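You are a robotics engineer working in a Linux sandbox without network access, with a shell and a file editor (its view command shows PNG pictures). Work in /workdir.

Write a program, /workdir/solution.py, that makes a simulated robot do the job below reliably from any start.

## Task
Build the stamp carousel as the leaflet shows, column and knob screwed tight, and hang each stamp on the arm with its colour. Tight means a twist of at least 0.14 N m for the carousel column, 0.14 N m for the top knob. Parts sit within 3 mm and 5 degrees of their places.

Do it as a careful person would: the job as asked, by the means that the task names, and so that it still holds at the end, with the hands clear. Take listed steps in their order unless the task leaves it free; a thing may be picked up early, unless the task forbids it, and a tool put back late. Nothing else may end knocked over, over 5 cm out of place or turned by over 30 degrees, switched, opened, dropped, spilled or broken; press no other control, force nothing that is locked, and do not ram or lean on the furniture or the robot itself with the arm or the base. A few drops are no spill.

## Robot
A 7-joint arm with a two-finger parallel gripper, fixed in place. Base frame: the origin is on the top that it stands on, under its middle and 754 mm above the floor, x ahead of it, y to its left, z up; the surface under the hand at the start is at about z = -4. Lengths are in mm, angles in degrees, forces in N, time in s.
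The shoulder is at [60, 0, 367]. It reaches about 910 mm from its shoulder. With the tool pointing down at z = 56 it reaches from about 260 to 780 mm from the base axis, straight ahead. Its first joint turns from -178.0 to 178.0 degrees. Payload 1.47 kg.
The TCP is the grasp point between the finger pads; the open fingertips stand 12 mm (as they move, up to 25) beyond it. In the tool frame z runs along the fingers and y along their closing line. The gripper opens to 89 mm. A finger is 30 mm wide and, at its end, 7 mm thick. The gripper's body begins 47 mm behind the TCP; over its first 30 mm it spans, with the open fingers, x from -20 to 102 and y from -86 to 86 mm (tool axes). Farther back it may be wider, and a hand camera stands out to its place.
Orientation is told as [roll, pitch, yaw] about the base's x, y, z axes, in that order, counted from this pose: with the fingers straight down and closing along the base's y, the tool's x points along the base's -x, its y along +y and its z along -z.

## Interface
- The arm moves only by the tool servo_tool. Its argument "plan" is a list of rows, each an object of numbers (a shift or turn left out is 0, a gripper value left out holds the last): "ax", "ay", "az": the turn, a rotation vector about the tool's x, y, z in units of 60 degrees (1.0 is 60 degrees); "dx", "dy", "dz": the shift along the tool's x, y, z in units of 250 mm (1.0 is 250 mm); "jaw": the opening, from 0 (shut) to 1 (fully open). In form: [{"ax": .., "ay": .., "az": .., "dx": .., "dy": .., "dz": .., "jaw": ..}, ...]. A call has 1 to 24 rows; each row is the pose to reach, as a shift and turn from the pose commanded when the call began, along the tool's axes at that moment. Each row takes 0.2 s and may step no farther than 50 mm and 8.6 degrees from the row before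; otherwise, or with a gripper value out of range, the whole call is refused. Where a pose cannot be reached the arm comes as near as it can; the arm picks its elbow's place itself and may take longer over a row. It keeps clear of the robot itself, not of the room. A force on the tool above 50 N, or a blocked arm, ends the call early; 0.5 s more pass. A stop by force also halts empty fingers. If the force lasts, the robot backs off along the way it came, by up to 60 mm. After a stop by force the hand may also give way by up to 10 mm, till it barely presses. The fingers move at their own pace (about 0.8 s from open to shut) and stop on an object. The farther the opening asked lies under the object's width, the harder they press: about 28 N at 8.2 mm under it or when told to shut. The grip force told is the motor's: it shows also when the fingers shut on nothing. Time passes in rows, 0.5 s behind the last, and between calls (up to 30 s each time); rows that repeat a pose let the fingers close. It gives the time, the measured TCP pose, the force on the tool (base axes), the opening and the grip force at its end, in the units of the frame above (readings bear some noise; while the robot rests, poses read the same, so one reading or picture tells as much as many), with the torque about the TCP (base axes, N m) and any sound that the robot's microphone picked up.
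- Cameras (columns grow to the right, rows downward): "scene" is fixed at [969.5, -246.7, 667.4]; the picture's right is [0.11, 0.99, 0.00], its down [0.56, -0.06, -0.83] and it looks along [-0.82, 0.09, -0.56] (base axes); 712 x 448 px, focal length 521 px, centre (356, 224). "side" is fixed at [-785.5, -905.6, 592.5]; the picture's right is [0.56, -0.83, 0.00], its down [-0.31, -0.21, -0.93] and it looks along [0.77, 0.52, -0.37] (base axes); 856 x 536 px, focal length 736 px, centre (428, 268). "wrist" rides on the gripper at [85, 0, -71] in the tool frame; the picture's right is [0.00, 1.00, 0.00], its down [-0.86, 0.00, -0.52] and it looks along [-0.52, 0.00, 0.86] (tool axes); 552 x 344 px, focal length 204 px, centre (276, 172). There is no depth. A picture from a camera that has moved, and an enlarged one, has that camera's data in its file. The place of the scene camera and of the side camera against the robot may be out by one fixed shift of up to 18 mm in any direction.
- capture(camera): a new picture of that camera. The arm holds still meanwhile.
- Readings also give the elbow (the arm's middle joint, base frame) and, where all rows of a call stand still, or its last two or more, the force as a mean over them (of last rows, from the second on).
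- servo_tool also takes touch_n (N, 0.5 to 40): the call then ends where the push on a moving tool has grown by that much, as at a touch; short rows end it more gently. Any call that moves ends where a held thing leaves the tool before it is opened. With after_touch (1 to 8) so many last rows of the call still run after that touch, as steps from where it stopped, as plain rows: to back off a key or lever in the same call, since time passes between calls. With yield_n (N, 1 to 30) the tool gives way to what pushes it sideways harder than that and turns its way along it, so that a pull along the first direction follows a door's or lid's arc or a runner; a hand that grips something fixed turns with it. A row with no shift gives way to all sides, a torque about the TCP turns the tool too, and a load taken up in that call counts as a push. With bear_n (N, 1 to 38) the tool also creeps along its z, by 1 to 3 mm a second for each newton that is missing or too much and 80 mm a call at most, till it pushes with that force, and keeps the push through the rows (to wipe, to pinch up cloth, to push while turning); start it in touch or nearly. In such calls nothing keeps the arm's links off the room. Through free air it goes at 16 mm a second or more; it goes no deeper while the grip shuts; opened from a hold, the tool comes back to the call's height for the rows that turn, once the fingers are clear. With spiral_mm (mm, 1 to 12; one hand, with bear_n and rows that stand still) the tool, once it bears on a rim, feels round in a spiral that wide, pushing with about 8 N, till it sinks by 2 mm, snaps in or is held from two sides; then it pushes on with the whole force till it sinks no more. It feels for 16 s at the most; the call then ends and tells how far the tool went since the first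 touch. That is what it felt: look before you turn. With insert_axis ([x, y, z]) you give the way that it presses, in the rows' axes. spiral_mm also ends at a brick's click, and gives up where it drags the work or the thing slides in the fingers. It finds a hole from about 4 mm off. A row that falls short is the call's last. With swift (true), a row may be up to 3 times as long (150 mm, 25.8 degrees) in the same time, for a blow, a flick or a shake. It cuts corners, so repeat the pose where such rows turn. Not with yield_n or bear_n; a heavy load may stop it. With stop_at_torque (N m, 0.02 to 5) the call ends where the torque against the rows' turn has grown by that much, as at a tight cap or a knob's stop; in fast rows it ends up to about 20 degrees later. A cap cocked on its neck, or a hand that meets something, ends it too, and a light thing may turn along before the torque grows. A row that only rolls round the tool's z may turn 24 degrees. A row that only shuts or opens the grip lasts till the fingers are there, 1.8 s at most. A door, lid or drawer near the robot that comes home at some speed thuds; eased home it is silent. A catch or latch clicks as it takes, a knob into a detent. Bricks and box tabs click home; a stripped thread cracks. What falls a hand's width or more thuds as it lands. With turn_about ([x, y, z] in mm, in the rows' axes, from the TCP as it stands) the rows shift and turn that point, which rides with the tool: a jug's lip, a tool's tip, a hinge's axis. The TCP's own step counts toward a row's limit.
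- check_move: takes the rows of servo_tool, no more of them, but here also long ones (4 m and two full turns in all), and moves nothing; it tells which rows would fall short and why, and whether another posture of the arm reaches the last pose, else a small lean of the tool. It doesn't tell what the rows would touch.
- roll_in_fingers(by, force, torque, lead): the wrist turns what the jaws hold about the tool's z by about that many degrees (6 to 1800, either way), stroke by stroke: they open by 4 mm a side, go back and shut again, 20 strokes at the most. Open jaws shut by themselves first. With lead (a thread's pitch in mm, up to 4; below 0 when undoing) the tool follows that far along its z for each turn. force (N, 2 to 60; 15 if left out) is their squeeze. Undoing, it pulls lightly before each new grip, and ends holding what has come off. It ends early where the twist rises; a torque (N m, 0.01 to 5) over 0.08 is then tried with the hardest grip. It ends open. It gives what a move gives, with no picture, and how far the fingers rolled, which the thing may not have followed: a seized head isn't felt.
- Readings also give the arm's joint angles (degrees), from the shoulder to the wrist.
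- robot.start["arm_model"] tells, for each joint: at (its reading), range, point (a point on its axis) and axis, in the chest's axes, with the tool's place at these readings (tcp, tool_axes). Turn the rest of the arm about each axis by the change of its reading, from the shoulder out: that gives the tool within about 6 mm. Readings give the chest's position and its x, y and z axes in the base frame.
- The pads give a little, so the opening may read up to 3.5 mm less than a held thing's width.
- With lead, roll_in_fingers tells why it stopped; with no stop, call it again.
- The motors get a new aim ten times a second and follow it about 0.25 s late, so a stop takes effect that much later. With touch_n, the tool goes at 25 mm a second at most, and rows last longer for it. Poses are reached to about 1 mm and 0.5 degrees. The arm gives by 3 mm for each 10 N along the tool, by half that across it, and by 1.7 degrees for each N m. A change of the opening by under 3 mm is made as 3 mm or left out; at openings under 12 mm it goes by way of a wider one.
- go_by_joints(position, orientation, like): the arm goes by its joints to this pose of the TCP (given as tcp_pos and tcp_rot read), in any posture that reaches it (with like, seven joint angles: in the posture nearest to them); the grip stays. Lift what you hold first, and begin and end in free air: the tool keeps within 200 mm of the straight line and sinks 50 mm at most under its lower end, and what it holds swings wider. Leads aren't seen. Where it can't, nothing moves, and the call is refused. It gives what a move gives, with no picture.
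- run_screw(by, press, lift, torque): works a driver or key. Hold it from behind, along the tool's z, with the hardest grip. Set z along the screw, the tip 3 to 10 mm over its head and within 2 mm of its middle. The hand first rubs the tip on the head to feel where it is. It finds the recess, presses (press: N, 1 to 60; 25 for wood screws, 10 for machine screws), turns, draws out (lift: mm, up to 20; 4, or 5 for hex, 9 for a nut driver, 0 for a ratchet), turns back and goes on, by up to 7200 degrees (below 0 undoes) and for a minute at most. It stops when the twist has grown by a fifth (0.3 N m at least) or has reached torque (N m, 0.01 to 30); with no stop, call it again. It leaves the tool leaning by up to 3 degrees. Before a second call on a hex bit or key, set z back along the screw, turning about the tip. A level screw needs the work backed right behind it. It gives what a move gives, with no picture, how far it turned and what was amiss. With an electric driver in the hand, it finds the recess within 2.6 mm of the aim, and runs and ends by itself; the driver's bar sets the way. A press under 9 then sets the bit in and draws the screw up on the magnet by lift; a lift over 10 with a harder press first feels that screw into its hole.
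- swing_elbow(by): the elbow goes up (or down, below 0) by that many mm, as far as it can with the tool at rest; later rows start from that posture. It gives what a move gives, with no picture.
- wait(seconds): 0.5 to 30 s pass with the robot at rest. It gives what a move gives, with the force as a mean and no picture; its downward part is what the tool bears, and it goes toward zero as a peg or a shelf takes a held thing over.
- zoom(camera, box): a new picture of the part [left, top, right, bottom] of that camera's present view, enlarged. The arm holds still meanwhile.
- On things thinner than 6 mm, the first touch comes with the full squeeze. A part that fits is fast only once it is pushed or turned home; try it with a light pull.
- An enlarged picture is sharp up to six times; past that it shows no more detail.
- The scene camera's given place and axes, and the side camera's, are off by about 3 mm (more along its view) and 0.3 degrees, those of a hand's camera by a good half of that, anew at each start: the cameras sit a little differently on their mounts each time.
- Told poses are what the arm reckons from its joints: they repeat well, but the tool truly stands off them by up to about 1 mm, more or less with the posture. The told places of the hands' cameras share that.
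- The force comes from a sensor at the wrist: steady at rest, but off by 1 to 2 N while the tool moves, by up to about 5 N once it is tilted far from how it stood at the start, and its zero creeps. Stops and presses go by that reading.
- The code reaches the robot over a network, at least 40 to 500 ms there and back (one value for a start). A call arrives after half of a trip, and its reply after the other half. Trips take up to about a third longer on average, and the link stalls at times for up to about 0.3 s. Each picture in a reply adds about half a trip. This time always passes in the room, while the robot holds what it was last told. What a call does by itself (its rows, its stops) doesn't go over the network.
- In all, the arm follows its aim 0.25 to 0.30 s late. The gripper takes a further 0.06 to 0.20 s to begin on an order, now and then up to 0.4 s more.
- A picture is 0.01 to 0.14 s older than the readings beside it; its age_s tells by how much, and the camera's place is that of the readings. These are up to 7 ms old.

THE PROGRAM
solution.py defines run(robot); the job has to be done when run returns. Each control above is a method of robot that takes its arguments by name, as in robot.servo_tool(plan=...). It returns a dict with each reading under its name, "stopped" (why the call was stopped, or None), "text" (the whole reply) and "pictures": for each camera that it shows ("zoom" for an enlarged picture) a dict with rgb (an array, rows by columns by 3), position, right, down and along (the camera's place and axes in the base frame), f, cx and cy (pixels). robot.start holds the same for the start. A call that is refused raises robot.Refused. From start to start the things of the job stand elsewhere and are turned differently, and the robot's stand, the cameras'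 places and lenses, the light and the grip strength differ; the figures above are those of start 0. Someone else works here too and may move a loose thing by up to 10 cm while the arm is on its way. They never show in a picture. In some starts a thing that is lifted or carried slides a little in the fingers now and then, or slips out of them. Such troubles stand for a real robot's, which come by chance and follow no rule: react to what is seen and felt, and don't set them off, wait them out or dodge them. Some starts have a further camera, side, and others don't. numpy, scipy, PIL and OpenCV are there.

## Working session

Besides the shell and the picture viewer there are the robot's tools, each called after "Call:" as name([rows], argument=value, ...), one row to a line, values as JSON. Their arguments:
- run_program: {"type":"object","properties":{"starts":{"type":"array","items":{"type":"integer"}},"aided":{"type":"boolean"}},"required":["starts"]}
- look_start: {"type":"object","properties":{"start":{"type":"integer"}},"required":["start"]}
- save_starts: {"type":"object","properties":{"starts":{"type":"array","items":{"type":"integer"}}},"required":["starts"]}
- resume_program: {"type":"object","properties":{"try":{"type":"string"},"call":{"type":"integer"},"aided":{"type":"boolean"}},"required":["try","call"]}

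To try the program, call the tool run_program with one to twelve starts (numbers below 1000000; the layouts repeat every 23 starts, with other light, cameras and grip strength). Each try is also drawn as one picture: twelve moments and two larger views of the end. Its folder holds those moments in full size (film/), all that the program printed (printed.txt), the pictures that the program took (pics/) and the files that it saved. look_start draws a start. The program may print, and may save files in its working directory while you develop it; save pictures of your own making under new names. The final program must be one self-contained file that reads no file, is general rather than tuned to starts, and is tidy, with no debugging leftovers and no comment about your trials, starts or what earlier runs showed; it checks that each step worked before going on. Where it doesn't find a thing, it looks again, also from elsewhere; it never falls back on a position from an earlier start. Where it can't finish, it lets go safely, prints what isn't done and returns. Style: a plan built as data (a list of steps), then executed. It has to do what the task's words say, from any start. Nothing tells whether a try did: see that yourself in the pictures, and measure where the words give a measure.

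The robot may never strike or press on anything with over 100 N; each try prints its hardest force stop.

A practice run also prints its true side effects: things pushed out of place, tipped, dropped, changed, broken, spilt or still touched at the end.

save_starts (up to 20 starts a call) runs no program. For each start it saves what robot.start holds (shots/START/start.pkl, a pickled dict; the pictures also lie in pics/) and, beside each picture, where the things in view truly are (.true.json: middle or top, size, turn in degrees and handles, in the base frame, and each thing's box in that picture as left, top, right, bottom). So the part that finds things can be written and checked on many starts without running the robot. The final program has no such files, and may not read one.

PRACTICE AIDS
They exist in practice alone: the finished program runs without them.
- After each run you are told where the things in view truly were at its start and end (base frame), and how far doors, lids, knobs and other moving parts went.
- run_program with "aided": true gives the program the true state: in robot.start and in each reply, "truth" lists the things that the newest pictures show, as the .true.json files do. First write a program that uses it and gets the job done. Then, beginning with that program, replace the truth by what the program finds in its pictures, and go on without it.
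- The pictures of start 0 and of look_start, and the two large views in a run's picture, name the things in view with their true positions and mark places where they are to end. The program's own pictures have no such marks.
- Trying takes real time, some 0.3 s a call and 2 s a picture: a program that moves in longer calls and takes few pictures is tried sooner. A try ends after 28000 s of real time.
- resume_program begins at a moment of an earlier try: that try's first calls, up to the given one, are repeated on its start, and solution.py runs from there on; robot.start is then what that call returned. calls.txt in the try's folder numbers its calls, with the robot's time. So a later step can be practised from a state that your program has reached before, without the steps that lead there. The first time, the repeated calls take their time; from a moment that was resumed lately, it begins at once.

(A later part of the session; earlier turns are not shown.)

```bash
cd /workdir; ls; wc -l src/*.py; ls runs | tail -20
```

```text
__pycache__
dev
lg
ll
mk
pics
runs
shots
sm
solution.py
src
st
start0
tb
   128 src/10_head.py
   198 src/20_parts.py
   246 src/30_robot.py
   250 src/40_view.py
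   306 src/50_scene.py
   439 src/60_planner.py
   425 src/70_builder.py
    51 src/80_plan.py
  2043 total
031_start148
031_start150
032_start130
032_start148
033_start139
033_start141
033_start144
033_start151
034_start152
034_start153
034_start154
034_start155
034_start156
034_start157
035_start154
035_start158
035_start159
035_start160
035_start163
035_start172
```

```bash
cd /workdir; cat src/10_head.py src/20_parts.py src/40_view.py
```

```text
"""Build the stamp carousel as its leaflet shows and hang each stamp on the arm with its colour.

Everything is found with the hand camera by fitting the outlines of the known parts to its
pictures. Lengths are in mm and angles in degrees; a pose is a 4 x 4 matrix in the base frame.
"""
import itertools
from dataclasses import dataclass, replace
from functools import cached_property, partial

import cv2
import numpy as np
from numpy.linalg import inv, norm
from scipy.linalg import eigvalsh
from scipy.spatial import ConvexHull
from scipy.spatial.transform import Rotation


class Trouble(Exception):
    """A step did not work as it should."""


# ---------------------------------------------------------------- geometry

UP = np.array([0.0, 0.0, 1.0])


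def pose_at(position=(0, 0, 0), turn=(0, 0, 0)):
    """Pose from a position and a rotation vector; both may be stacked."""
    position, turn = np.broadcast_arrays(np.array(position, float), np.array(turn, float))
    pose = np.zeros(position.shape[:-1] + (4, 4))
    axes = Rotation.from_rotvec(np.radians(turn).reshape(-1, 3)).as_matrix()
    pose[..., :3, :3] = axes.reshape(position.shape + (3,))
    pose[..., :3, 3] = position
    pose[..., 3, 3] = 1
    return pose


def spin(angle):
    return pose_at(turn=np.multiply.outer(angle, UP))


def shifted(pose, by):
    return pose_at(by) @ pose


def raised(pose, by):
    return shifted(pose, by * UP)


def carry(pose, points):
    """Points given in a pose's own frame, in the frame that the pose is given in."""
    points = np.asarray(points, float)
    if points.ndim == 1:
        return pose[..., :3, :3] @ points + pose[..., :3, 3]
    return points @ np.swapaxes(pose[..., :3, :3], -1, -2) + pose[..., None, :3, 3]


def turn_of(pose):
    return Rotation.from_matrix(pose[..., :3, :3]).as_rotvec(degrees=True)


def unwound_turns(poses):
    """Rotation vectors of a run of poses that go on past half a turn instead of jumping back."""
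    turns = [np.zeros(3)]
    for turn in turn_of(poses):
        turns.append(min(turn, turn - 360 * unit(turn), key=lambda option: norm(option - turns[-1])))
    return np.array(turns[1:])


def apart(a, b):
    """Distance and angle between two poses."""
    return norm(a[:3, 3] - b[:3, 3]), norm(turn_of(inv(a) @ b))


def between(a, b, share):
    step = inv(a) @ b
    return a @ pose_at(np.multiply.outer(share, step[:3, 3]), np.multiply.outer(share, turn_of(step)))


def tilt_of(pose):
    return np.degrees(np.arccos(np.clip(pose[..., 2, 2], -1, 1)))


def bearing(vector):
    return np.degrees(np.arctan2(vector[..., 1], vector[..., 0]))


def yaw_of(pose):
    """The turn about the vertical that is left when the pose's tilt is taken out."""
    return np.degrees(np.arctan2(pose[..., 1, 0] - pose[..., 0, 1], pose[..., 0, 0] + pose[..., 1, 1]))


def upright(pose):
    return pose_at(pose[:3, 3], yaw_of(pose) * UP)


def wrapped(angle):
    return (angle + 180) % 360 - 180


def unit(vectors):
    return vectors / np.maximum(norm(vectors, axis=-1, keepdims=True), 1e-9)


def circle(radius, height, angles):
    angles = np.radians(angles)
    return np.stack(np.broadcast_arrays(radius * np.cos(angles), radius * np.sin(angles), height), -1)


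def shares(length, pitch):
    """Middles of the equal pieces, none longer than pitch, that a length divides into (0 to 1)."""
    count = max(1, int(np.ceil(length / pitch)))
    return (np.arange(count) + 0.5) / count


def grid(*axes):
    return np.array(list(itertools.product(*axes)), float)


def span(reach, pitch):
    count = int(round(reach / pitch))
    return np.arange(-count, count + 1) * pitch


def sideways(reach, pitch=1):
    return grid(span(reach, pitch), span(reach, pitch), [0])


# ---------------------------------------------------------------- the parts

ARM_THICKNESS, FORK_WIDTH = 4.0, 26.6
FORK = [(-11.6, 6.0), (-11.2, 7.2), (-5.6, 12.2), (1.9, 13.3), (14.9, 12.0), (15.8, 9.2),
        (9.4, 5.75), (4.9, 5.75), (1.2, 7.5), (-2.9, 6.8), (-6.1, 4.0), (-7.3, 0.0)]


@dataclass(frozen=True)
class Shape:
    """A body of revolution that stands on its origin; a wheel also has four forked arms."""

    profile: tuple          # (radius, height) from the bottom up
    rings: tuple = ()       # circles on the surface that show as edges
    seat: float = 0         # distance of a wheel's fork seats from its axis
    handle: float = 0       # height of the middle of the stretch by which it is gripped
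    width: float = 0        # of that stretch
    grip_height: float = 0  # where the fingertips cross its axis
    grip_shift: float = 11  # how far toward their lower corner leaning fingers take it
    tilts: tuple = ()       # at which it comes to rest when it does not stand

    @cached_property
    def radii(self):
        return np.array(self.profile, float)[:, 0]

    @cached_property
    def heights(self):
        return np.array(self.profile, float)[:, 1]

    @property
    def height(self):
        return self.heights[-1]

    @property
    def radius(self):
        return self.seat + 18 if self.seat else self.radii.max()

    @property
    def middle(self):
        return self.height / 2 * UP

    @cached_property
    def cloud(self):
        """Points spread over the surface."""
        points = [[self.height * UP]]
        for low, high in itertools.pairwise(np.array(self.profile, float)):
            for r, z in np.linspace(low, high, 2 + int(norm(high - low) / 10)):
                points.append(circle(r, z, 360 * shares(2 * np.pi * r, min(9, 1.1 * r))))
        if self.seat:
            arm = [(x, y) for x in np.arange(18, self.seat - 10, 8) for y in (-6, 6)]
            arm += [(self.seat + x, side * y) for x, y in FORK[2:5] + [(8, 12.7)] for side in (-1, 1)]
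            points += list(carry(spin(np.arange(4) * 90), np.insert(arm, 2, ARM_THICKNESS, axis=1)))
        return np.unique(np.concatenate(points).round(2), axis=0)

    @cached_property
    def boxes(self):
        """Lower and upper corners of two crossed boxes that about hold the shape."""
        long, short = self.radius, 13.5 if self.seat else 0.6 * self.radius
        return np.array([[(-x, -y, 0), (x, y, self.height)] for x, y in ((long, short), (short, long))])

    def by_handle(self, hold):
        """Whether fingers with this pose in the shape's frame have it by its handle."""
        return abs(hold[2, 1]) < 0.7 and (carry(hold, 20 * UP)[2] > 30 or self.handle < 30)

    def width_in(self, hold):
        """How far apart they stand: on the handle, from end to end, or on the base."""
        return self.width if self.by_handle(hold) else self.height if abs(hold[2, 1]) > 0.7 else 2 * self.radii.max()

    def end_for_end(self, pose):
        """The pose in which its widest stretch lies the other way round."""
        return pose @ pose_at(self.heights[self.radii == self.radius].sum() * UP, (180, 0, 0))

    def stances(self, tilts):
        """Poses in which it rests at these tilts, turned every way, with its middle over the origin."""
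        turns = np.arange(0, 90, 3) if self.seat else 360 * shares(max(self.height, 60), 1.25)
        poses = np.concatenate([spin(turns if self.seat or tilt % 180 else [0]) @ pose_at(turn=(0, tilt, 0))
                                for tilt in tilts]) @ pose_at(-self.middle)
        return shifted(poses, np.outer(-carry(poses, self.cloud)[..., 2].min(1), UP))

    def hides(self, points, eye, margin=-0.25):
        """Which points lie behind this shape as the eye sees it (all in the shape's frame)."""
        rays = unit(eye - points)
        flat = rays[:, :2]
        nearest = -np.sum(points[:, :2] * flat, 1) / np.maximum(np.sum(flat ** 2, 1), 1e-9)
        rise = np.where(abs(rays[:, 2:]) < 1e-6, 1e-6, rays[:, 2:])
        ways = np.c_[(self.heights - points[:, 2:]) / rise, np.maximum(nearest, 1.5)]
        probes = points[:, None] + ways[..., None] * rays[:, None]
        radii = np.c_[np.tile(self.radii, (len(points), 1)),
                      np.interp(probes[:, -1, 2], self.heights, self.radii, left=-99, right=-99)]
        hidden = np.any((ways > 1.2) & (norm(probes[..., :2], axis=2) < radii + margin), axis=1)
        if self.seat:
            way = (ARM_THICKNESS / 2 - points[:, 2:]) / rise
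            across, along = np.sort(abs(points + way * rays)[:, :2], axis=1).T
            half_width = np.where(along > self.seat - 12, 13.5, 6.5) + margin
            hidden |= (way[:, 0] > 6) & (along < self.seat + 16 + margin) & (across < half_width)
        return hidden

    def outline(self, eye, pitch):
        """Points on the edges that the eye sees, and the edges' directions there."""
        edges = [*self._round_edges(eye, pitch), *self._arm_edges(eye, pitch)]
        points = np.concatenate([p for p, _ in edges])
        directions = np.concatenate([np.broadcast_to(d, p.shape) for p, d in edges])
        seen = ~self.hides(points, eye)
        return points[seen], unit(directions[seen])

    def _round_edges(self, eye, pitch):
        distance, toward = norm(eye[:2]) + 1e-6, bearing(eye)
        corners = np.array([(0, 0), *self.profile, (0, self.height)], float)

        def faces(k, angles):
            (r, z), (dr, dz) = corners[k], corners[k + 1] - corners[k]
            return dz * (distance * np.cos(np.radians(angles - toward)) - r) > dr * (eye[2] - z)

        for k, (r, z) in enumerate(self.profile, 1):
            angles = 360 * shares(2 * np.pi * r, pitch)
            if (r, z) not in self.rings:
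                angles = angles[faces(k - 1, angles) != faces(k, angles)]
                yield circle(r, z, angles), circle(1, 0, angles + 90)
            dr, dz = corners[k + 1] - corners[k]
            cosine = (r + dr * (eye[2] - z) / dz) / distance if dz else 2
            for side in (-1, 1) if abs(cosine) < 1 else ():
                angle, part = toward + side * np.degrees(np.arccos(cosine)), shares(dz, pitch)
                yield circle(r + dr * part, z + dz * part, angle), circle(dr, dz, angle)
        for r, z in self.rings:
            angles = 360 * shares(2 * np.pi * max(r, 10), pitch)
            yield circle(r, z, angles), circle(1, 0, angles + 90)

    def _arm_edges(self, eye, pitch):
        half = np.array([(11, 6, 0)] + [(self.seat + x, y, 0) for x, y in FORK])
        for turn in spin(np.arange(4) * 90) if self.seat else ():
            for a, b in itertools.pairwise(carry(turn, np.r_[half, half[-2::-1] * (1, -1, 1)])):
                wall_shows = np.cross(UP, b - a) @ (eye - a) > 0
                level = ARM_THICKNESS * (wall_shows != (eye[2] > 0))
                yield a + np.outer(shares(norm(b - a), pitch), b - a) + level * UP, b - a


def stamp_shape(radius):
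    profile = ((radius - 1, 0), (radius - 1, 2), (radius, 2), (radius, 14), (4.5, 21), (4.5, 45),
               (9.5, 50), (11.5, 51.5), (11.5, 63.5), (9, 67))
    return Shape(profile, handle=57.5, width=23, grip_height=44.5, tilts=(90 + 1.15 * (radius - 11.5),))


def wheel_shape(seat, **grip):
    return Shape(((12, 0), (12, 22)), ((5.6, 21.5),), seat, handle=15, width=24, **grip)


FOOT = Shape(((69, 0), (69, 9), (15.5, 14), (13, 20), (4, 20), (4, 25.5), (3, 28)), ((4, 20),))
COLUMN = Shape(((12.2, 0), (12.2, 31), (9, 36), (9, 75), (5, 75), (5, 191), (4, 192.5), (4, 198), (3, 200.5)),
               ((12.2, 31), (9, 36), (9, 75), (5, 191), (3, 200.5)),
               handle=175, width=10, grip_height=166, tilts=(92.6,))
SPACER = Shape(((8.75, 0), (8.75, 72)), ((8.75, 72), (5.6, 71.5)), handle=58, width=17.6, grip_height=50, tilts=(90,))
KNOB = Shape(((13.7, 0), (13.7, 16.4), (8.5, 21)), ((13.7, 16.4),),
             handle=9, width=28, grip_height=4.5, tilts=(22, 36, 90, 180))
LARGE_WHEEL = wheel_shape(64, grip_height=10, grip_shift=3)
SMALL_WHEEL = wheel_shape(40, grip_height=8.5, grip_shift=7)
LARGE_STAMP, SMALL_STAMP = stamp_shape(18), stamp_shape(12)

# The colours of a wheel's arms, anticlockwise from its x axis. The leaflet's view from above
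# has the two lists lying over each other.
ARM_COLOURS = {"large wheel": ("red", "blue", "green", "yellow"),
               "small wheel": ("orange", "purple", "teal", "white")}
FORKS = {f"{colour} stamp": (wheel, 90 * k)
         for wheel, colours in ARM_COLOURS.items() for k, colour in enumerate(colours)}
SHAPES = {"foot": FOOT, "column": COLUMN, "large wheel": LARGE_WHEEL, "spacer": SPACER,
          "small wheel": SMALL_WHEEL, "knob": KNOB,
          **{name: LARGE_STAMP if wheel == "large wheel" else SMALL_STAMP for name, (wheel, _) in FORKS.items()}}
ORDER = ("column", "large wheel", "yellow stamp", "green stamp", "blue stamp", "red stamp",
         "spacer", "small wheel", "knob", "white stamp", "teal stamp", "purple stamp", "orange stamp")
STACK = {"column": 20, "large wheel": 95, "spacer": 117, "small wheel": 189, "knob": 212.5}
COLUMN_TOP = STACK["column"] + COLUMN.height
THREAD_LENGTH = {"column": 4.5, "knob": 7.5}
THREAD_PITCH = 1.25
STAMP_HANGS_AT = 47.8  # the height on a stamp that rests on the top of its fork
BOARD_SIZE = (180, 60, 12)
PEG_HEIGHT = 19


@dataclass(eq=False)
class Part:
    name: str
    shape: Shape
    pose: np.ndarray = None       # where it was last seen
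    quality: float = 0            # how well it showed; zero while it is missing
    seen_from: np.ndarray = None  # where the camera was then
    mounted: bool = False

    @property
    def middle(self):
        return carry(self.pose, self.shape.middle)

    @property
    def cloud(self):
        return carry(self.pose, self.shape.cloud)

    def encloses(self, point):
        local, boxes = carry(inv(self.pose), point), self.shape.boxes
        return np.all((boxes[:, 0] < local) & (local < boxes[:, 1]), axis=1).any()


# ---------------------------------------------------------------- pictures

# Colours as logarithms of their red, green and blue against those of the desk.
COLOURS = {"red": (0.0, -0.92, -0.9), "blue": (-0.95, -0.52, 0.06), "green": (-0.92, -0.25, -0.72),
           "yellow": (0.24, 0.08, -1.01), "orange": (0.27, -0.29, -0.9), "purple": (-0.35, -0.63, 0.0),
           "teal": (-1.09, -0.24, -0.15), "white": (0.26, 0.32, 0.34)}


def darker(tones):
    return -tones.max(-1) / 3


def more_vivid(tones):
    return np.ptp(tones, axis=-1) / 2


def warmer(tones):
    return (tones[..., 0] - tones[..., 2]) / 2


def camera_pose(picture):
    axes = np.c_[picture["right"], picture["down"], picture["along"]]
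    return pose_at(picture["position"], turn_of(axes))


def sample(image, pixels):
    """The image's values at the pixels; zero outside of it."""
    form = pixels.shape[:-1] + image.shape[2:]
    if not pixels.size:
        return np.zeros(form)
    return cv2.remap(image, pixels.reshape(len(pixels), -1, 2).astype(np.float32), None, cv2.INTER_LINEAR).reshape(form)


def colour_distance(seen, name):
    """How far a colour lies from a named one, whatever its brightness."""
    seen, named = seen - np.mean(seen), COLOURS[name] - np.mean(COLOURS[name])
    return norm(seen / max(norm(seen), 0.35) - named / max(norm(named), 0.35))


@dataclass
class Sighting:
    """Where a shape fits a picture, the share of its outline that shows, and the edges found."""

    pose: np.ndarray
    quality: float = 0
    points: np.ndarray = None
    pixels: np.ndarray = None
    normals: np.ndarray = None
    hits: int = 0
    view: object = None

    def misses(self, pose):
        """How far from the edges, in pixels, the outline runs with the shape at that pose."""
        return np.sum((self.view.pixels(carry(pose, self.points)) - self.pixels) * self.normals, -1)

    def beats(self, other):
        return self.quality > other.quality + 0.05 and self.hits > other.hits

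    def keep_height(self, expected, slack=0):
        """One picture tells distance poorly: slides the shape along the line of sight to the height expected."""
        middle = self.points.mean(0)
        ray, rise = carry(self.pose, middle) - self.view.eye, carry(expected - self.pose, middle)[2]
        self.pose = shifted(self.pose, ray / ray[2] * (rise - np.clip(rise, -slack, slack)))


class View:
    """One picture of the hand camera."""

    def __init__(self, picture, tool, mount, hand):
        self.tool, self.camera = tool, tool @ mount
        self.focal, self.centre = picture["f"], np.array([picture["cx"], picture["cy"]]) - 0.5
        self.image = picture["rgb"].astype(np.float32)
        self.free = np.zeros(self.image.shape[:2], np.float32)
        self.free[3:-3, 3:-3] = 1
        for box in hand:
            self.blank(carry(self.tool, grid(*box.T)))

    def blank(self, corners):
        """Leaves out the part of the picture that these corners span."""
        cv2.fillConvexPoly(self.free, cv2.convexHull(self.pixels(corners).round().astype(np.int32)), 0)

    @property
    def eye(self):
        return self.camera[:3, 3]

    def pixels(self, points):
        local = carry(inv(self.camera), points)
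        return self.centre + self.focal * local[..., :2] / np.maximum(local[..., 2:], 1)

    def scale(self, point):
        """Pixels to a millimetre at that point."""
        return self.focal / max(carry(inv(self.camera), point)[2], 1)

    def shows(self, points, others=()):
        """Which points are in the picture and not behind the hand, the robot's plate or the other parts."""
        seen = sample(self.free, self.pixels(points)) > 0.99
        walls = np.sort((PLATE[:, None] - points) / (self.eye - points + 1e-9), axis=0)
        seen &= np.maximum(walls[0].max(1), 0) > walls[1].min(1)
        for part in others:
            local = inv(part.pose)
            seen &= ~part.shape.hides(carry(local, points), carry(local, self.eye), margin=1)
        return seen

    def slopes(self, blur):
        """The picture's gradient, as products xx, xy and yy summed over the colours."""
        smooth = cv2.GaussianBlur(self.image, (0, 0), blur)
        x, y = cv2.Sobel(smooth, -1, 1, 0, scale=blur / 8), cv2.Sobel(smooth, -1, 0, 1, scale=blur / 8)
        return np.dstack([np.mean(product, 2) * self.free for product in (x * x, x * y, y * y)])

    def edges(self, shape, pose, others, pitch):
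        """The visible outline: points in the shape's frame, their pixels and normals, and its share of the whole.

        With None for others, nothing but the shape itself is taken to hide it.
        """
        points, directions = shape.outline(carry(inv(pose), self.eye), pitch)
        seen = np.ones(len(points), bool) if others is None else self.shows(carry(pose, points), others)
        pixels = self.pixels(carry(pose, points[seen]))
        along = unit(self.pixels(carry(pose, (points + 0.1 * directions)[seen])) - pixels)
        return points[seen], pixels, along[:, ::-1] * (1, -1), seen.mean()

    @staticmethod
    def across(slopes, normals):
        """Squared gradient along the normals, and how much it looks like an edge there (-1 to 1)."""
        x, y = normals.T
        square = np.sum(slopes * np.c_[x * x, 2 * x * y, y * y][:, None], 2)
        total = slopes[..., 0] + slopes[..., 2]
        return np.maximum(square, 0), (2 * square - total) / (total + 12)

    def match(self, shape, poses, shifts, others=(), pitch=1):
        """The one of the poses, moved by one of the shifts, whose outline shows best."""
        blur = 0.8 * max(1, pitch * self.scale(carry(poses[0], shape.middle)))
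        slopes, best, best_score = self.slopes(blur), poses[len(poses) // 2], 0
        for pose in poses:
            points, _, normals, share = self.edges(shape, pose, others, 2 + 2 * pitch)
            if share > 0.3:
                pixels = self.pixels(carry(pose, points)[:, None] + shifts)
                scores = self.across(sample(slopes, pixels), normals)[1].mean(0) * len(points) ** 0.3
                if scores.max() > best_score:
                    best, best_score = shifted(pose, shifts[scores.argmax()]), scores.max()
        return best

    def fit(self, shape, pose, play, others=(), frame=None):
        """Draws the outline onto the picture's edges.

        play tells how far the shape is apt to be off, along and about the axes of the frame.
        """
        frame = pose_at(carry(pose, shape.middle)) if frame is None else frame
        scale, slopes = self.scale(carry(pose, shape.middle)), self.slopes(1)
        tolerance = np.hypot(0.5, 0.25 * scale)

        def moved(steps):
            return frame @ pose_at((steps * play)[..., :3], (steps * play)[..., 3:]) @ inv(frame) @ pose

        step = np.zeros(6)
        for reach in (2.5, 1.8, 1.2, 0.8, 0.8):
            points, pixels, normals, share = self.edges(shape, moved(step), others, 2)
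            if share < 0.2:
                return Sighting(pose)
            offsets = span(reach * scale + 1.5, 0.5)
            square, likeness = self.across(sample(slopes, pixels[:, None] + offsets[:, None] * normals[:, None]), normals)
            low, mid, high = np.sqrt(square[:, :-2]), np.sqrt(square[:, 1:-1]), np.sqrt(square[:, 2:])
            merit = (mid >= low) * (mid > high) * (likeness[:, 1:-1] > 0.2) * mid ** 0.5
            pick = np.arange(len(points)), np.argmax(merit * np.exp(-(offsets[1:-1] / offsets[-1]) ** 2), 1)
            found = merit[pick] > 0
            peak = offsets[1:-1][pick[1]] + 0.25 * (high - low)[pick] / np.maximum(2 * mid - low - high, 1e-6)[pick]
            pixels += peak[:, None] * normals
            sighting = Sighting(pose, 0, points[found], pixels[found], normals[found], view=self)
            for _ in range(4):
                misses = sighting.misses(moved(step + np.r_[np.zeros((1, 6)), np.eye(6)] / 100)) / tolerance
                jacobian, weights = (misses[1:] - misses[0]) * 100, 0.25 / (1 + (0.8 * misses[0] / reach) ** 2)
                step -= np.linalg.solve(jacobian * weights @ jacobian.T + np.eye(6), jacobian @ (weights * misses[0]) + step)
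        sighting.pose = moved(step)
        shown = sighting.normals[abs(sighting.misses(sighting.pose)) < 2 * tolerance]
        worst_direction = eigvalsh(shown.T @ shown + np.eye(2), normals.T @ normals + np.eye(2))[0]
        sighting.hits, sighting.quality = len(shown), min(len(shown) / len(points), worst_direction + 0.25)
        return sighting

    def locate(self, shape, pose, play, others=(), frame=None):
        """Seeks the shape within three times its play of the pose, and fits it there."""
        frame = pose_at(carry(pose, shape.middle)) if frame is None else frame
        reach = 3 * play * (play >= 2) * (1, 1, 1, 1, 1, bool(shape.seat))
        shifts = grid(span(reach[0], 1), span(reach[1], 1), span(reach[2], 3 if reach[1] else 1)) @ frame[:3, :3].T
        turns = grid(*(span(angle, min(3, 150 / shape.height)) for angle in reach[3:]))
        rough = self.match(shape, frame @ pose_at(turn=turns) @ inv(frame) @ pose, shifts, others)
        near, far = (self.fit(shape, start, play, others, frame) for start in (pose, rough))
        return far if far.beats(near) else near

    @cached_property
    def tones(self):
        return np.log(self.image + 12)

    def tones_at(self, points, others=()):
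        return sample(self.tones, self.pixels(points))[self.shows(points, others)]

    @cached_property
    def desk_tone(self):
        tones = self.tones[self.free > 0]
        return np.median(tones[tones.min(1) >= np.quantile(tones.min(1), 0.6)], 0)

    def spots(self, sign, level):
        """Places on the desk where the picture has a patch of that kind, the plainest first."""
        pitch = sign.outer / 6.4
        across = span(560, pitch)
        places = np.dstack(np.broadcast_arrays(self.eye[0] + across[:, None], self.eye[1] + across, level + sign.height))
        plan = sample(self.tones, np.clip(self.pixels(places), 0, np.array(self.free.shape[::-1]) - 1))
        plan = cv2.GaussianBlur(plan, (0, 0), 0.5)
        inner, outer = (np.array([np.roll(plan, step[:2].round().astype(int), (0, 1))
                                  for step in circle(radius / pitch, 0, np.arange(0, 360, 30))])
                        for radius in (sign.inner, sign.outer))
        light = outer.mean(-1) > self.desk_tone.mean() - 1.1
        score = np.quantile(sign.contrast(inner - outer) * light, 1 - sign.share, axis=0)
        peaks = (score == cv2.dilate(score, np.ones((7, 7)))) & (score > 0.06)
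        spots = places[peaks][np.argsort(-score[peaks])]
        return spots[self.shows(spots)]


class Camera:
    """Takes the hand camera's pictures."""

    def __init__(self, arm):
        self.arm, self.first = arm, arm.reading["pictures"]["wrist"]
        self.told_mount = self.mount = inv(arm.pose) @ camera_pose(self.first)

    def preview(self):
        """The geometry of the picture that would be taken now."""
        return View(self.first, self.arm.pose, self.mount, finger_boxes(self.arm.gap))

    def view(self, points=None, masked=True):
        """A new picture, enlarged round the points if they are given."""
        if points is None:
            picture = self.arm.robot.capture(camera="wrist")["pictures"]["wrist"]
        else:
            size, pixels = np.array(self.first["rgb"].shape[1::-1]), self.preview().pixels(points.reshape(-1, 3))
            low, high = np.clip([pixels.min(0) - 8, pixels.max(0) + 8], 0, size)
            half = size * max(np.max((high - low) / size), 1 / 6) / 2
            middle = np.clip((low + high) / 2, half, size - half)
            box = np.r_[middle - half, middle + half].round().astype(int).tolist()
            picture = self.arm.robot.zoom(camera="wrist", box=box)["pictures"]["zoom"]
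        hand = finger_boxes(self.arm.gap) if masked else ()
        return View(picture, camera_pose(picture) @ inv(self.told_mount), self.mount, hand)

    def calibrate(self):
        """Finds how the camera sits on its mount from the fully open fingers; tells whether they showed."""
        view = self.view(carry(self.arm.pose, grid((-18, 20), (-56, 56), (-24, 16))), masked=False)
        sighting = view.locate(OpenFingers(), view.tool, np.array([3, 3, 3, 0.1, 0.1, 0.1]), frame=view.camera)
        if sighting.quality > 0.65:
            self.mount = inv(sighting.pose) @ view.camera
        return sighting.quality > 0.65
```

```bash
cd /workdir; cat src/50_scene.py
```

```text
# ---------------------------------------------------------------- finding the parts

# How far a part is apt to be off along and about x, y and z.
STANDING = np.array([3, 3, 0.5, 0.25, 0.25, 3])
UPRIGHT = np.array([3, 3, 4, 0.25, 0.25, 3])
LYING = np.array([3, 3, 2, 1.2, 1.2, 4])
ANY_WAY = np.array([3, 3, 2, 4, 4, 4])
ON_COLUMN = np.array([2, 2, 0.5, 1.5, 1.5, 15])
IN_FINGERS = np.array([3, 0.4, 4, 0.5, 6, 1.5])
SLID_IN_FINGERS = np.array([5, 0.4, 8, 0.5, 17, 2])

SURE, FOUND, CONFIRMED, STILL_THERE = 0.78, 0.66, 0.6, 0.5  # shares of an outline that have to show


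@dataclass(frozen=True)
class Sign:
    """A kind of patch in a wide picture, and the shapes that may stand within reach of it."""

    contrast: object  # of an inner against an outer circle
    height: float
    inner: float
    outer: float
    share: float      # of the way round that has the contrast
    reach: float
    shapes: tuple
    floor: float = 0


SIGNS = (Sign(darker, 10, 45, 96, 0.8, 30, (FOOT,)),
         Sign(more_vivid, 35, 8, 24, 0.8, 32, (LARGE_STAMP, SMALL_STAMP)),
         Sign(darker, 14, 8, 26, 0.7, 11, (LARGE_WHEEL, SMALL_WHEEL)),
         Sign(warmer, 12, 17, 56, 0.65, 135, (COLUMN,), BOARD_SIZE[2]),
         Sign(warmer, 12, 17, 56, 0.65, 110, (SPACER,), BOARD_SIZE[2]),
         Sign(darker, 13, 10, 21, 0.9, 14, (KNOB,)))


def play_for(pose):
    return UPRIGHT if tilt_of(pose) < 5 else ANY_WAY if tilt_of(pose) < 60 else LYING


def trials_for(shapes, thorough):
    """Each shape with its poses when it stands; then, for the knob or in a thorough look, when it does not."""
    fallen = [(shape, tilt) for shape in shapes for tilt in shape.tilts if thorough or shape is KNOB]
    return [(shape, shape.stances([tilt])) for shape, tilt in [(shape, 0) for shape in shapes] + fallen]


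class Scene:
    """What is known of the parts' places, and the looking that keeps it true."""

    def __init__(self, camera):
        self.camera = camera
        self.parts = {name: Part(name, shape) for name, shape in SHAPES.items()}
        self.foot = self.parts["foot"]
        self.yaws = {}  # of the wheels on the column
        self.board_pose, self.board = None, np.zeros((0, 3))

    @property
    def level(self):
        """The height of the desk."""
        return -4.0 if self.foot.pose is None else self.foot.pose[2, 3]

    def known(self, but=None):
        return [part for part in self.parts.values()
                if part.quality and part is not but and (self.foot.quality or not part.mounted)]

    def place_of(self, name):
        """Where a part belongs on the carousel as it stands."""
        if name in STACK:
            return raised(self.foot.pose, STACK[name]) @ spin(self.yaws.get(name, 0))
        wheel, angle = FORKS[name]
        return self.place_of(wheel) @ spin(angle) @ pose_at((SHAPES[wheel].seat, 0, ARM_THICKNESS - STAMP_HANGS_AT))

    def move_carousel(self, position):
        """Takes over the foot's place; its height counts only while it stands bare."""
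        rise = 0 if self.parts["column"].mounted else position[2] - self.level
        self.foot.pose = pose_at((*position[:2], self.level + rise))
        for part in self.parts.values():
            if part.quality and part is not self.foot:
                part.pose = self.place_of(part.name) if part.mounted else raised(part.pose, rise)

    def set_yaw(self, wheel, yaw):
        self.yaws[wheel] = yaw
        self.move_carousel(self.foot.pose[:3, 3])

    def lose(self, part):
        """Marks a part as missing, to be sought first on the desk under its last place."""
        part.pose, part.quality, part.mounted = pose_at((*part.middle[:2], self.level)), 0, False

    def note_board(self):
        """The spacer's peg is in the middle of the board, and the column's lies along it."""
        spacer, column = self.parts["spacer"].middle, self.parts["column"].middle
        length, width, height = BOARD_SIZE
        top, pegs = grid(span(length / 2, 7.5), span(width / 2, 7.5), [0]), grid(span(60, 60), [0], span(1, 1) + 1)
        self.board_pose = pose_at((*spacer[:2], self.level + height), bearing(column - spacer) * UP)
        self.board = carry(self.board_pose, np.r_[top, pegs * (1, 1, PEG_HEIGHT / 2)])
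        for part in self.known():
            self.settle(part)

    def ground(self, points):
        """The height of the desk, the board or the foot under the points."""
        if self.board_pose is None or not self.foot.quality:
            return np.full(points.shape[:-1], self.level)
        on_board = np.all(2 * abs(carry(inv(self.board_pose), points))[..., :2] < BOARD_SIZE[:2], axis=-1)
        radii = norm((points - self.foot.middle)[..., :2], axis=-1)
        on_foot = np.interp(radii, FOOT.radii[[2, 1]], FOOT.heights[[2, 1]], right=0)
        return self.level + np.maximum(on_board * BOARD_SIZE[2], on_foot)

    def settle(self, part):
        """Slides a loose part along the line of sight, and tips a lying one, until it rests on the ground."""
        if part is self.foot or part.mounted or self.board_pose is None:
            return
        ray, across = part.middle - part.seen_from, unit(np.cross(UP, part.pose[:3, 2]))
        tips = np.outer(span(18 * (60 < tilt_of(part.pose) < 120), 1), across)
        poses = pose_at(part.middle, tips) @ pose_at(-part.middle) @ part.pose
        poses = shifted(poses[:, None], np.outer(span(24, 0.5), ray / ray[2])).reshape(-1, 4, 4)
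        cloud = part.shape.cloud
        sunk = (self.ground(carry(poses, cloud * UP)) - carry(poses, cloud)[..., 2]).max(1)
        part.pose = poses[np.argmin(carry(poses, part.shape.middle)[:, 2] + 10 * np.maximum(sunk, 0))]

    def in_view(self, part, share=0.65):
        return self.camera.preview().edges(part.shape, part.pose, self.known(part), 4)[3] > share

    def sight(self, part, play=None, frame=None):
        """Looks at a part where it is thought to be."""
        if play is None:
            play = play_for(part.pose)
        view, others = self.camera.view(part.cloud[:, None] + sideways(1) * max(8, 2 * play[4])), self.known(part)
        sighting = view.locate(part.shape, part.pose, play, others, frame)
        if part.shape.seat:
            sighting.pose = sighting.pose @ spin(self.colour_turn(view, part.name, sighting.pose, others) or 0)
        elif part.shape is KNOB and not part.mounted:
            sighting.pose = self.knob_pose(view, sighting.pose)
        return sighting

    def measure(self, part):
        """Takes over where a part is if it shows near its last place; tells whether it did."""
        sighting = self.sight(part)
        if sighting.quality < (FOUND if part.mounted and part.shape in (SPACER, KNOB) else STILL_THERE):
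            return False
        if part.mounted:
            sighting.keep_height(self.place_of(part.name), slack=3)
        if part is self.foot:
            self.move_carousel(sighting.pose[:3, 3])
        else:
            part.pose = sighting.pose
        return True

    def measure_carousel(self, by, slack=0):
        """Takes over where the carousel stands from a look at one of its parts; tells whether it showed.

        A shift of less than slack is put down to the look itself.
        """
        sighting = self.sight(by, ON_COLUMN if by.shape.seat else STANDING)
        P('GAUGE', by.name, slack, '%.2f' % sighting.quality, (sighting.pose - by.pose)[:2, 3], '%.1f' % wrapped(yaw_of(sighting.pose) - yaw_of(by.pose))) if slack else 0  #DEV
        if sighting.quality < STILL_THERE:
            return False
        marks = circle(by.shape.seat, 0 if by.shape.seat else by.shape.height, np.arange(0, 360, 90))
        seen, expected = carry(sighting.pose, marks), carry(by.pose, marks)
        if norm((seen - expected)[:, :2], axis=1).max() > slack:
            for wheel in ARM_COLOURS if by.shape.seat else ():
                if wheel == by.name or not self.parts[wheel].mounted:
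                    self.yaws[wheel] = yaw_of(sighting.pose)
            self.move_carousel(seen.mean(0))
        return True

    def confirm_carousel(self):
        """A last look at the carousel before a part goes on; tells whether it is there, as far as can be seen."""
        if not self.parts["column"].mounted:
            return self.measure(self.foot)
        gauge = [self.foot, *(self.parts[wheel] for wheel in ARM_COLOURS if self.parts[wheel].mounted)][-1]
        return not self.in_view(gauge, 0.35) or self.measure_carousel(gauge, slack=4)

    def stays(self, part, least=STILL_THERE):
        """Tells whether a loose part still shows about where it did, and takes over its place if it shows well."""
        sighting = self.sight(part)
        if sighting.quality > FOUND:
            sighting.keep_height(part.pose)
            part.pose, part.seen_from = sighting.pose, sighting.view.eye
        return sighting.quality >= least and norm((sighting.pose - part.pose)[:2, 3]) <= 8

    def review(self, point, but=None):
        """Checks the loose parts round a point and seeks those that are gone; tells whether all were there."""
        near = [part for part in self.known(but) if not part.mounted and norm((part.middle - point)[:2]) < 230]
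        gone = [part for part in near if self.in_view(part) and not self.stays(part)]
        for part in gone:
            part.quality = 0
        if gone:
            self.glance()
        return not gone

    @staticmethod
    def colour_turn(view, name, pose, others):
        """The turn that puts a wheel's x axis on its first colour; None if its strips don't tell."""
        shape, colours = SHAPES[name], ARM_COLOURS[name]
        strip, others = grid(np.linspace(16, shape.seat - 16, 6), (-2, 0, 2), [4.5]), [Part(name, shape, pose), *others]
        tones = [view.tones_at(carry(pose @ spin(90 * k), strip), others) for k in range(4)]
        seen = {k: np.median(tone, 0) - view.desk_tone for k, tone in enumerate(tones) if len(tone) > 5}
        misfits = np.array([sum(colour_distance(tone, colours[(k - first) % 4]) for k, tone in seen.items())
                            for first in range(4)])
        return 90 * misfits.argmin() if np.diff(np.sort(misfits))[0] > 1 else None

    @staticmethod
    def stamp_name(view, shape, pose, others):
        head = shape.cloud[shape.cloud[:, 2] > 51] * (0.8, 0.8, 1)
        tones = view.tones_at(carry(pose, head), others) - view.desk_tone
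        if len(tones) < len(head) / 2:
            return None
        tone = np.median(tones[more_vivid(tones) >= np.median(more_vivid(tones))], 0)
        return min((name for name in FORKS if SHAPES[name] is shape),
                   key=lambda name: colour_distance(tone, name.split()[0]))

    @staticmethod
    def knob_pose(view, pose):
        """The knob's outline is much the same from either end; its dark bore tells which one faces the camera."""
        facing = unit(carry(inv(pose), view.eye) - KNOB.middle)[2]
        face = pose @ pose_at(KNOB.heights[int(facing > 0)] * UP)
        bore, rim = (view.tones_at(carry(face, circle(radius, 0, range(0, 360, 20)))) for radius in (1.5, 8))
        if abs(facing) < 0.6 or not len(bore) or not len(rim):
            return pose
        darkness = np.quantile(rim, 0.2) - np.median(bore)
        P('BORE %.2f %.2f' % (facing, darkness)) if facing < 0 or darkness > 0.2 else 0  #DEV
        return KNOB.end_for_end(pose) if (darkness > 0.35 if facing > 0 else darkness < 0.1) else pose

    def glance(self, thorough=False):
        """Looks for the missing parts round their last places and at the patches of one wide picture."""
        wide = self.camera.view()
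        for part in self.parts.values():
            if part.pose is not None and not part.quality:
                spot = np.r_[part.middle[:2], self.level]
                if wide.shows(spot + sideways(100, 50)).mean() > 0.4:
                    self.search(trials_for([part.shape], self.board_pose is not None), spot, 130)
        for sign in SIGNS:
            parts = [part for part in self.parts.values() if part.shape in sign.shapes and not part.quality]
            trials, looks = trials_for(sign.shapes, thorough and not sign.floor), 8 if thorough else 4
            for spot in wide.spots(sign, self.level) if parts else ():
                taken = any(norm(wide.pixels(part.cloud) - wide.pixels(spot), axis=1).min() < 7 * wide.scale(spot)
                            for part in self.known())
                if not taken and norm((spot - wide.eye)[:2]) < (560 if thorough else 450):
                    look = self.search if sign.floor else self.examine
                    looks -= not look(trials, np.r_[spot[:2], self.level + sign.floor], sign.reach)
                if not looks or all(part.quality for part in parts):
                    break
            if thorough and sign.floor and not all(part.quality for part in parts):
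                self.search(trials_for(sign.shapes, True), np.r_[wide.eye[:2], self.level], 160)

    def picture_for(self, trials, spot, reach, pitch):
        """An enlarged picture that holds the trials within reach of the spot, and their shifts to free places there."""
        points = np.concatenate([carry(stances, shape.cloud[::4]).reshape(-1, 3) for shape, stances in trials])
        shifts = sideways(reach, pitch)
        for part in self.known():
            shifts = shifts[norm((spot + shifts - part.middle)[:, :2], axis=1) > 21]
        shifts[:, 2] = np.maximum(self.ground(spot + shifts) - spot[2], 0)
        return self.camera.view(spot + points[:, None] + sideways(reach, reach)), shifts

    def search(self, trials, spot, reach):
        """Examines the places over a wide reach where the trials match best; tells whether a part was there."""
        view, shifts = self.picture_for(trials, spot, reach, 2)
        view.blank(grid(*PLATE.T))
        for part in self.known():
            points = carry(part.pose, circle(FOOT.radius, 5, range(0, 360, 5))) if part is self.foot else part.cloud
            for point in points:
                view.blank(point + sideways(4, 4))
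        for shape, stances in trials:
            middle = carry(view.match(shape, shifted(stances, spot), shifts, None, 2), shape.middle)
            if self.examine(trials, np.r_[middle[:2], spot[2]], 16):
                return True
        return False

    def examine(self, trials, spot, reach):
        """Fits the trials to a picture of the spot; tells whether a part was there."""
        (view, shifts), others = self.picture_for(trials, spot, reach, 1), self.known()
        best, best_shape = Sighting(None, FOUND), None
        for shape, stances in trials if len(shifts) else ():
            fallen = tilt_of(stances[0]) > 1
            if fallen and best.quality > SURE:
                break
            rough = view.match(shape, shifted(stances, spot), shifts, others)
            sighting = view.fit(shape, rough, ANY_WAY if shape.seat and len(self.board) else play_for(rough), others)
            if sighting.quality > best.quality and view.edges(shape, sighting.pose, others, 4)[3] > 0.7 - 0.3 * fallen:
                best, best_shape = sighting, shape
                if shape is not FOOT:
                    best.keep_height(rough)
        return best_shape is not None and self.enter(view, best_shape, best, others)

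    def enter(self, view, shape, sighting, others):
        name, turn = next(name for name in SHAPES if SHAPES[name] is shape), 0
        if name in FORKS:
            name = self.stamp_name(view, shape, sighting.pose, others)
        elif shape.seat:
            turn = self.colour_turn(view, name, sighting.pose, others)
        elif shape is KNOB:
            sighting.pose = self.knob_pose(view, sighting.pose)
        part = self.parts.get(name)
        if part is None or turn is None or part.mounted or part.quality > sighting.quality:
            return False
        if part is self.foot:
            self.move_carousel(sighting.pose[:3, 3])
        else:
            part.pose = sighting.pose @ spin(turn)
        part.quality, part.seen_from = sighting.quality, view.eye
        for faint in self.known():
            if faint.quality < SURE and any(other.encloses(faint.middle) for other in self.known(faint)):
                faint.quality = 0
        return part.quality > 0
```

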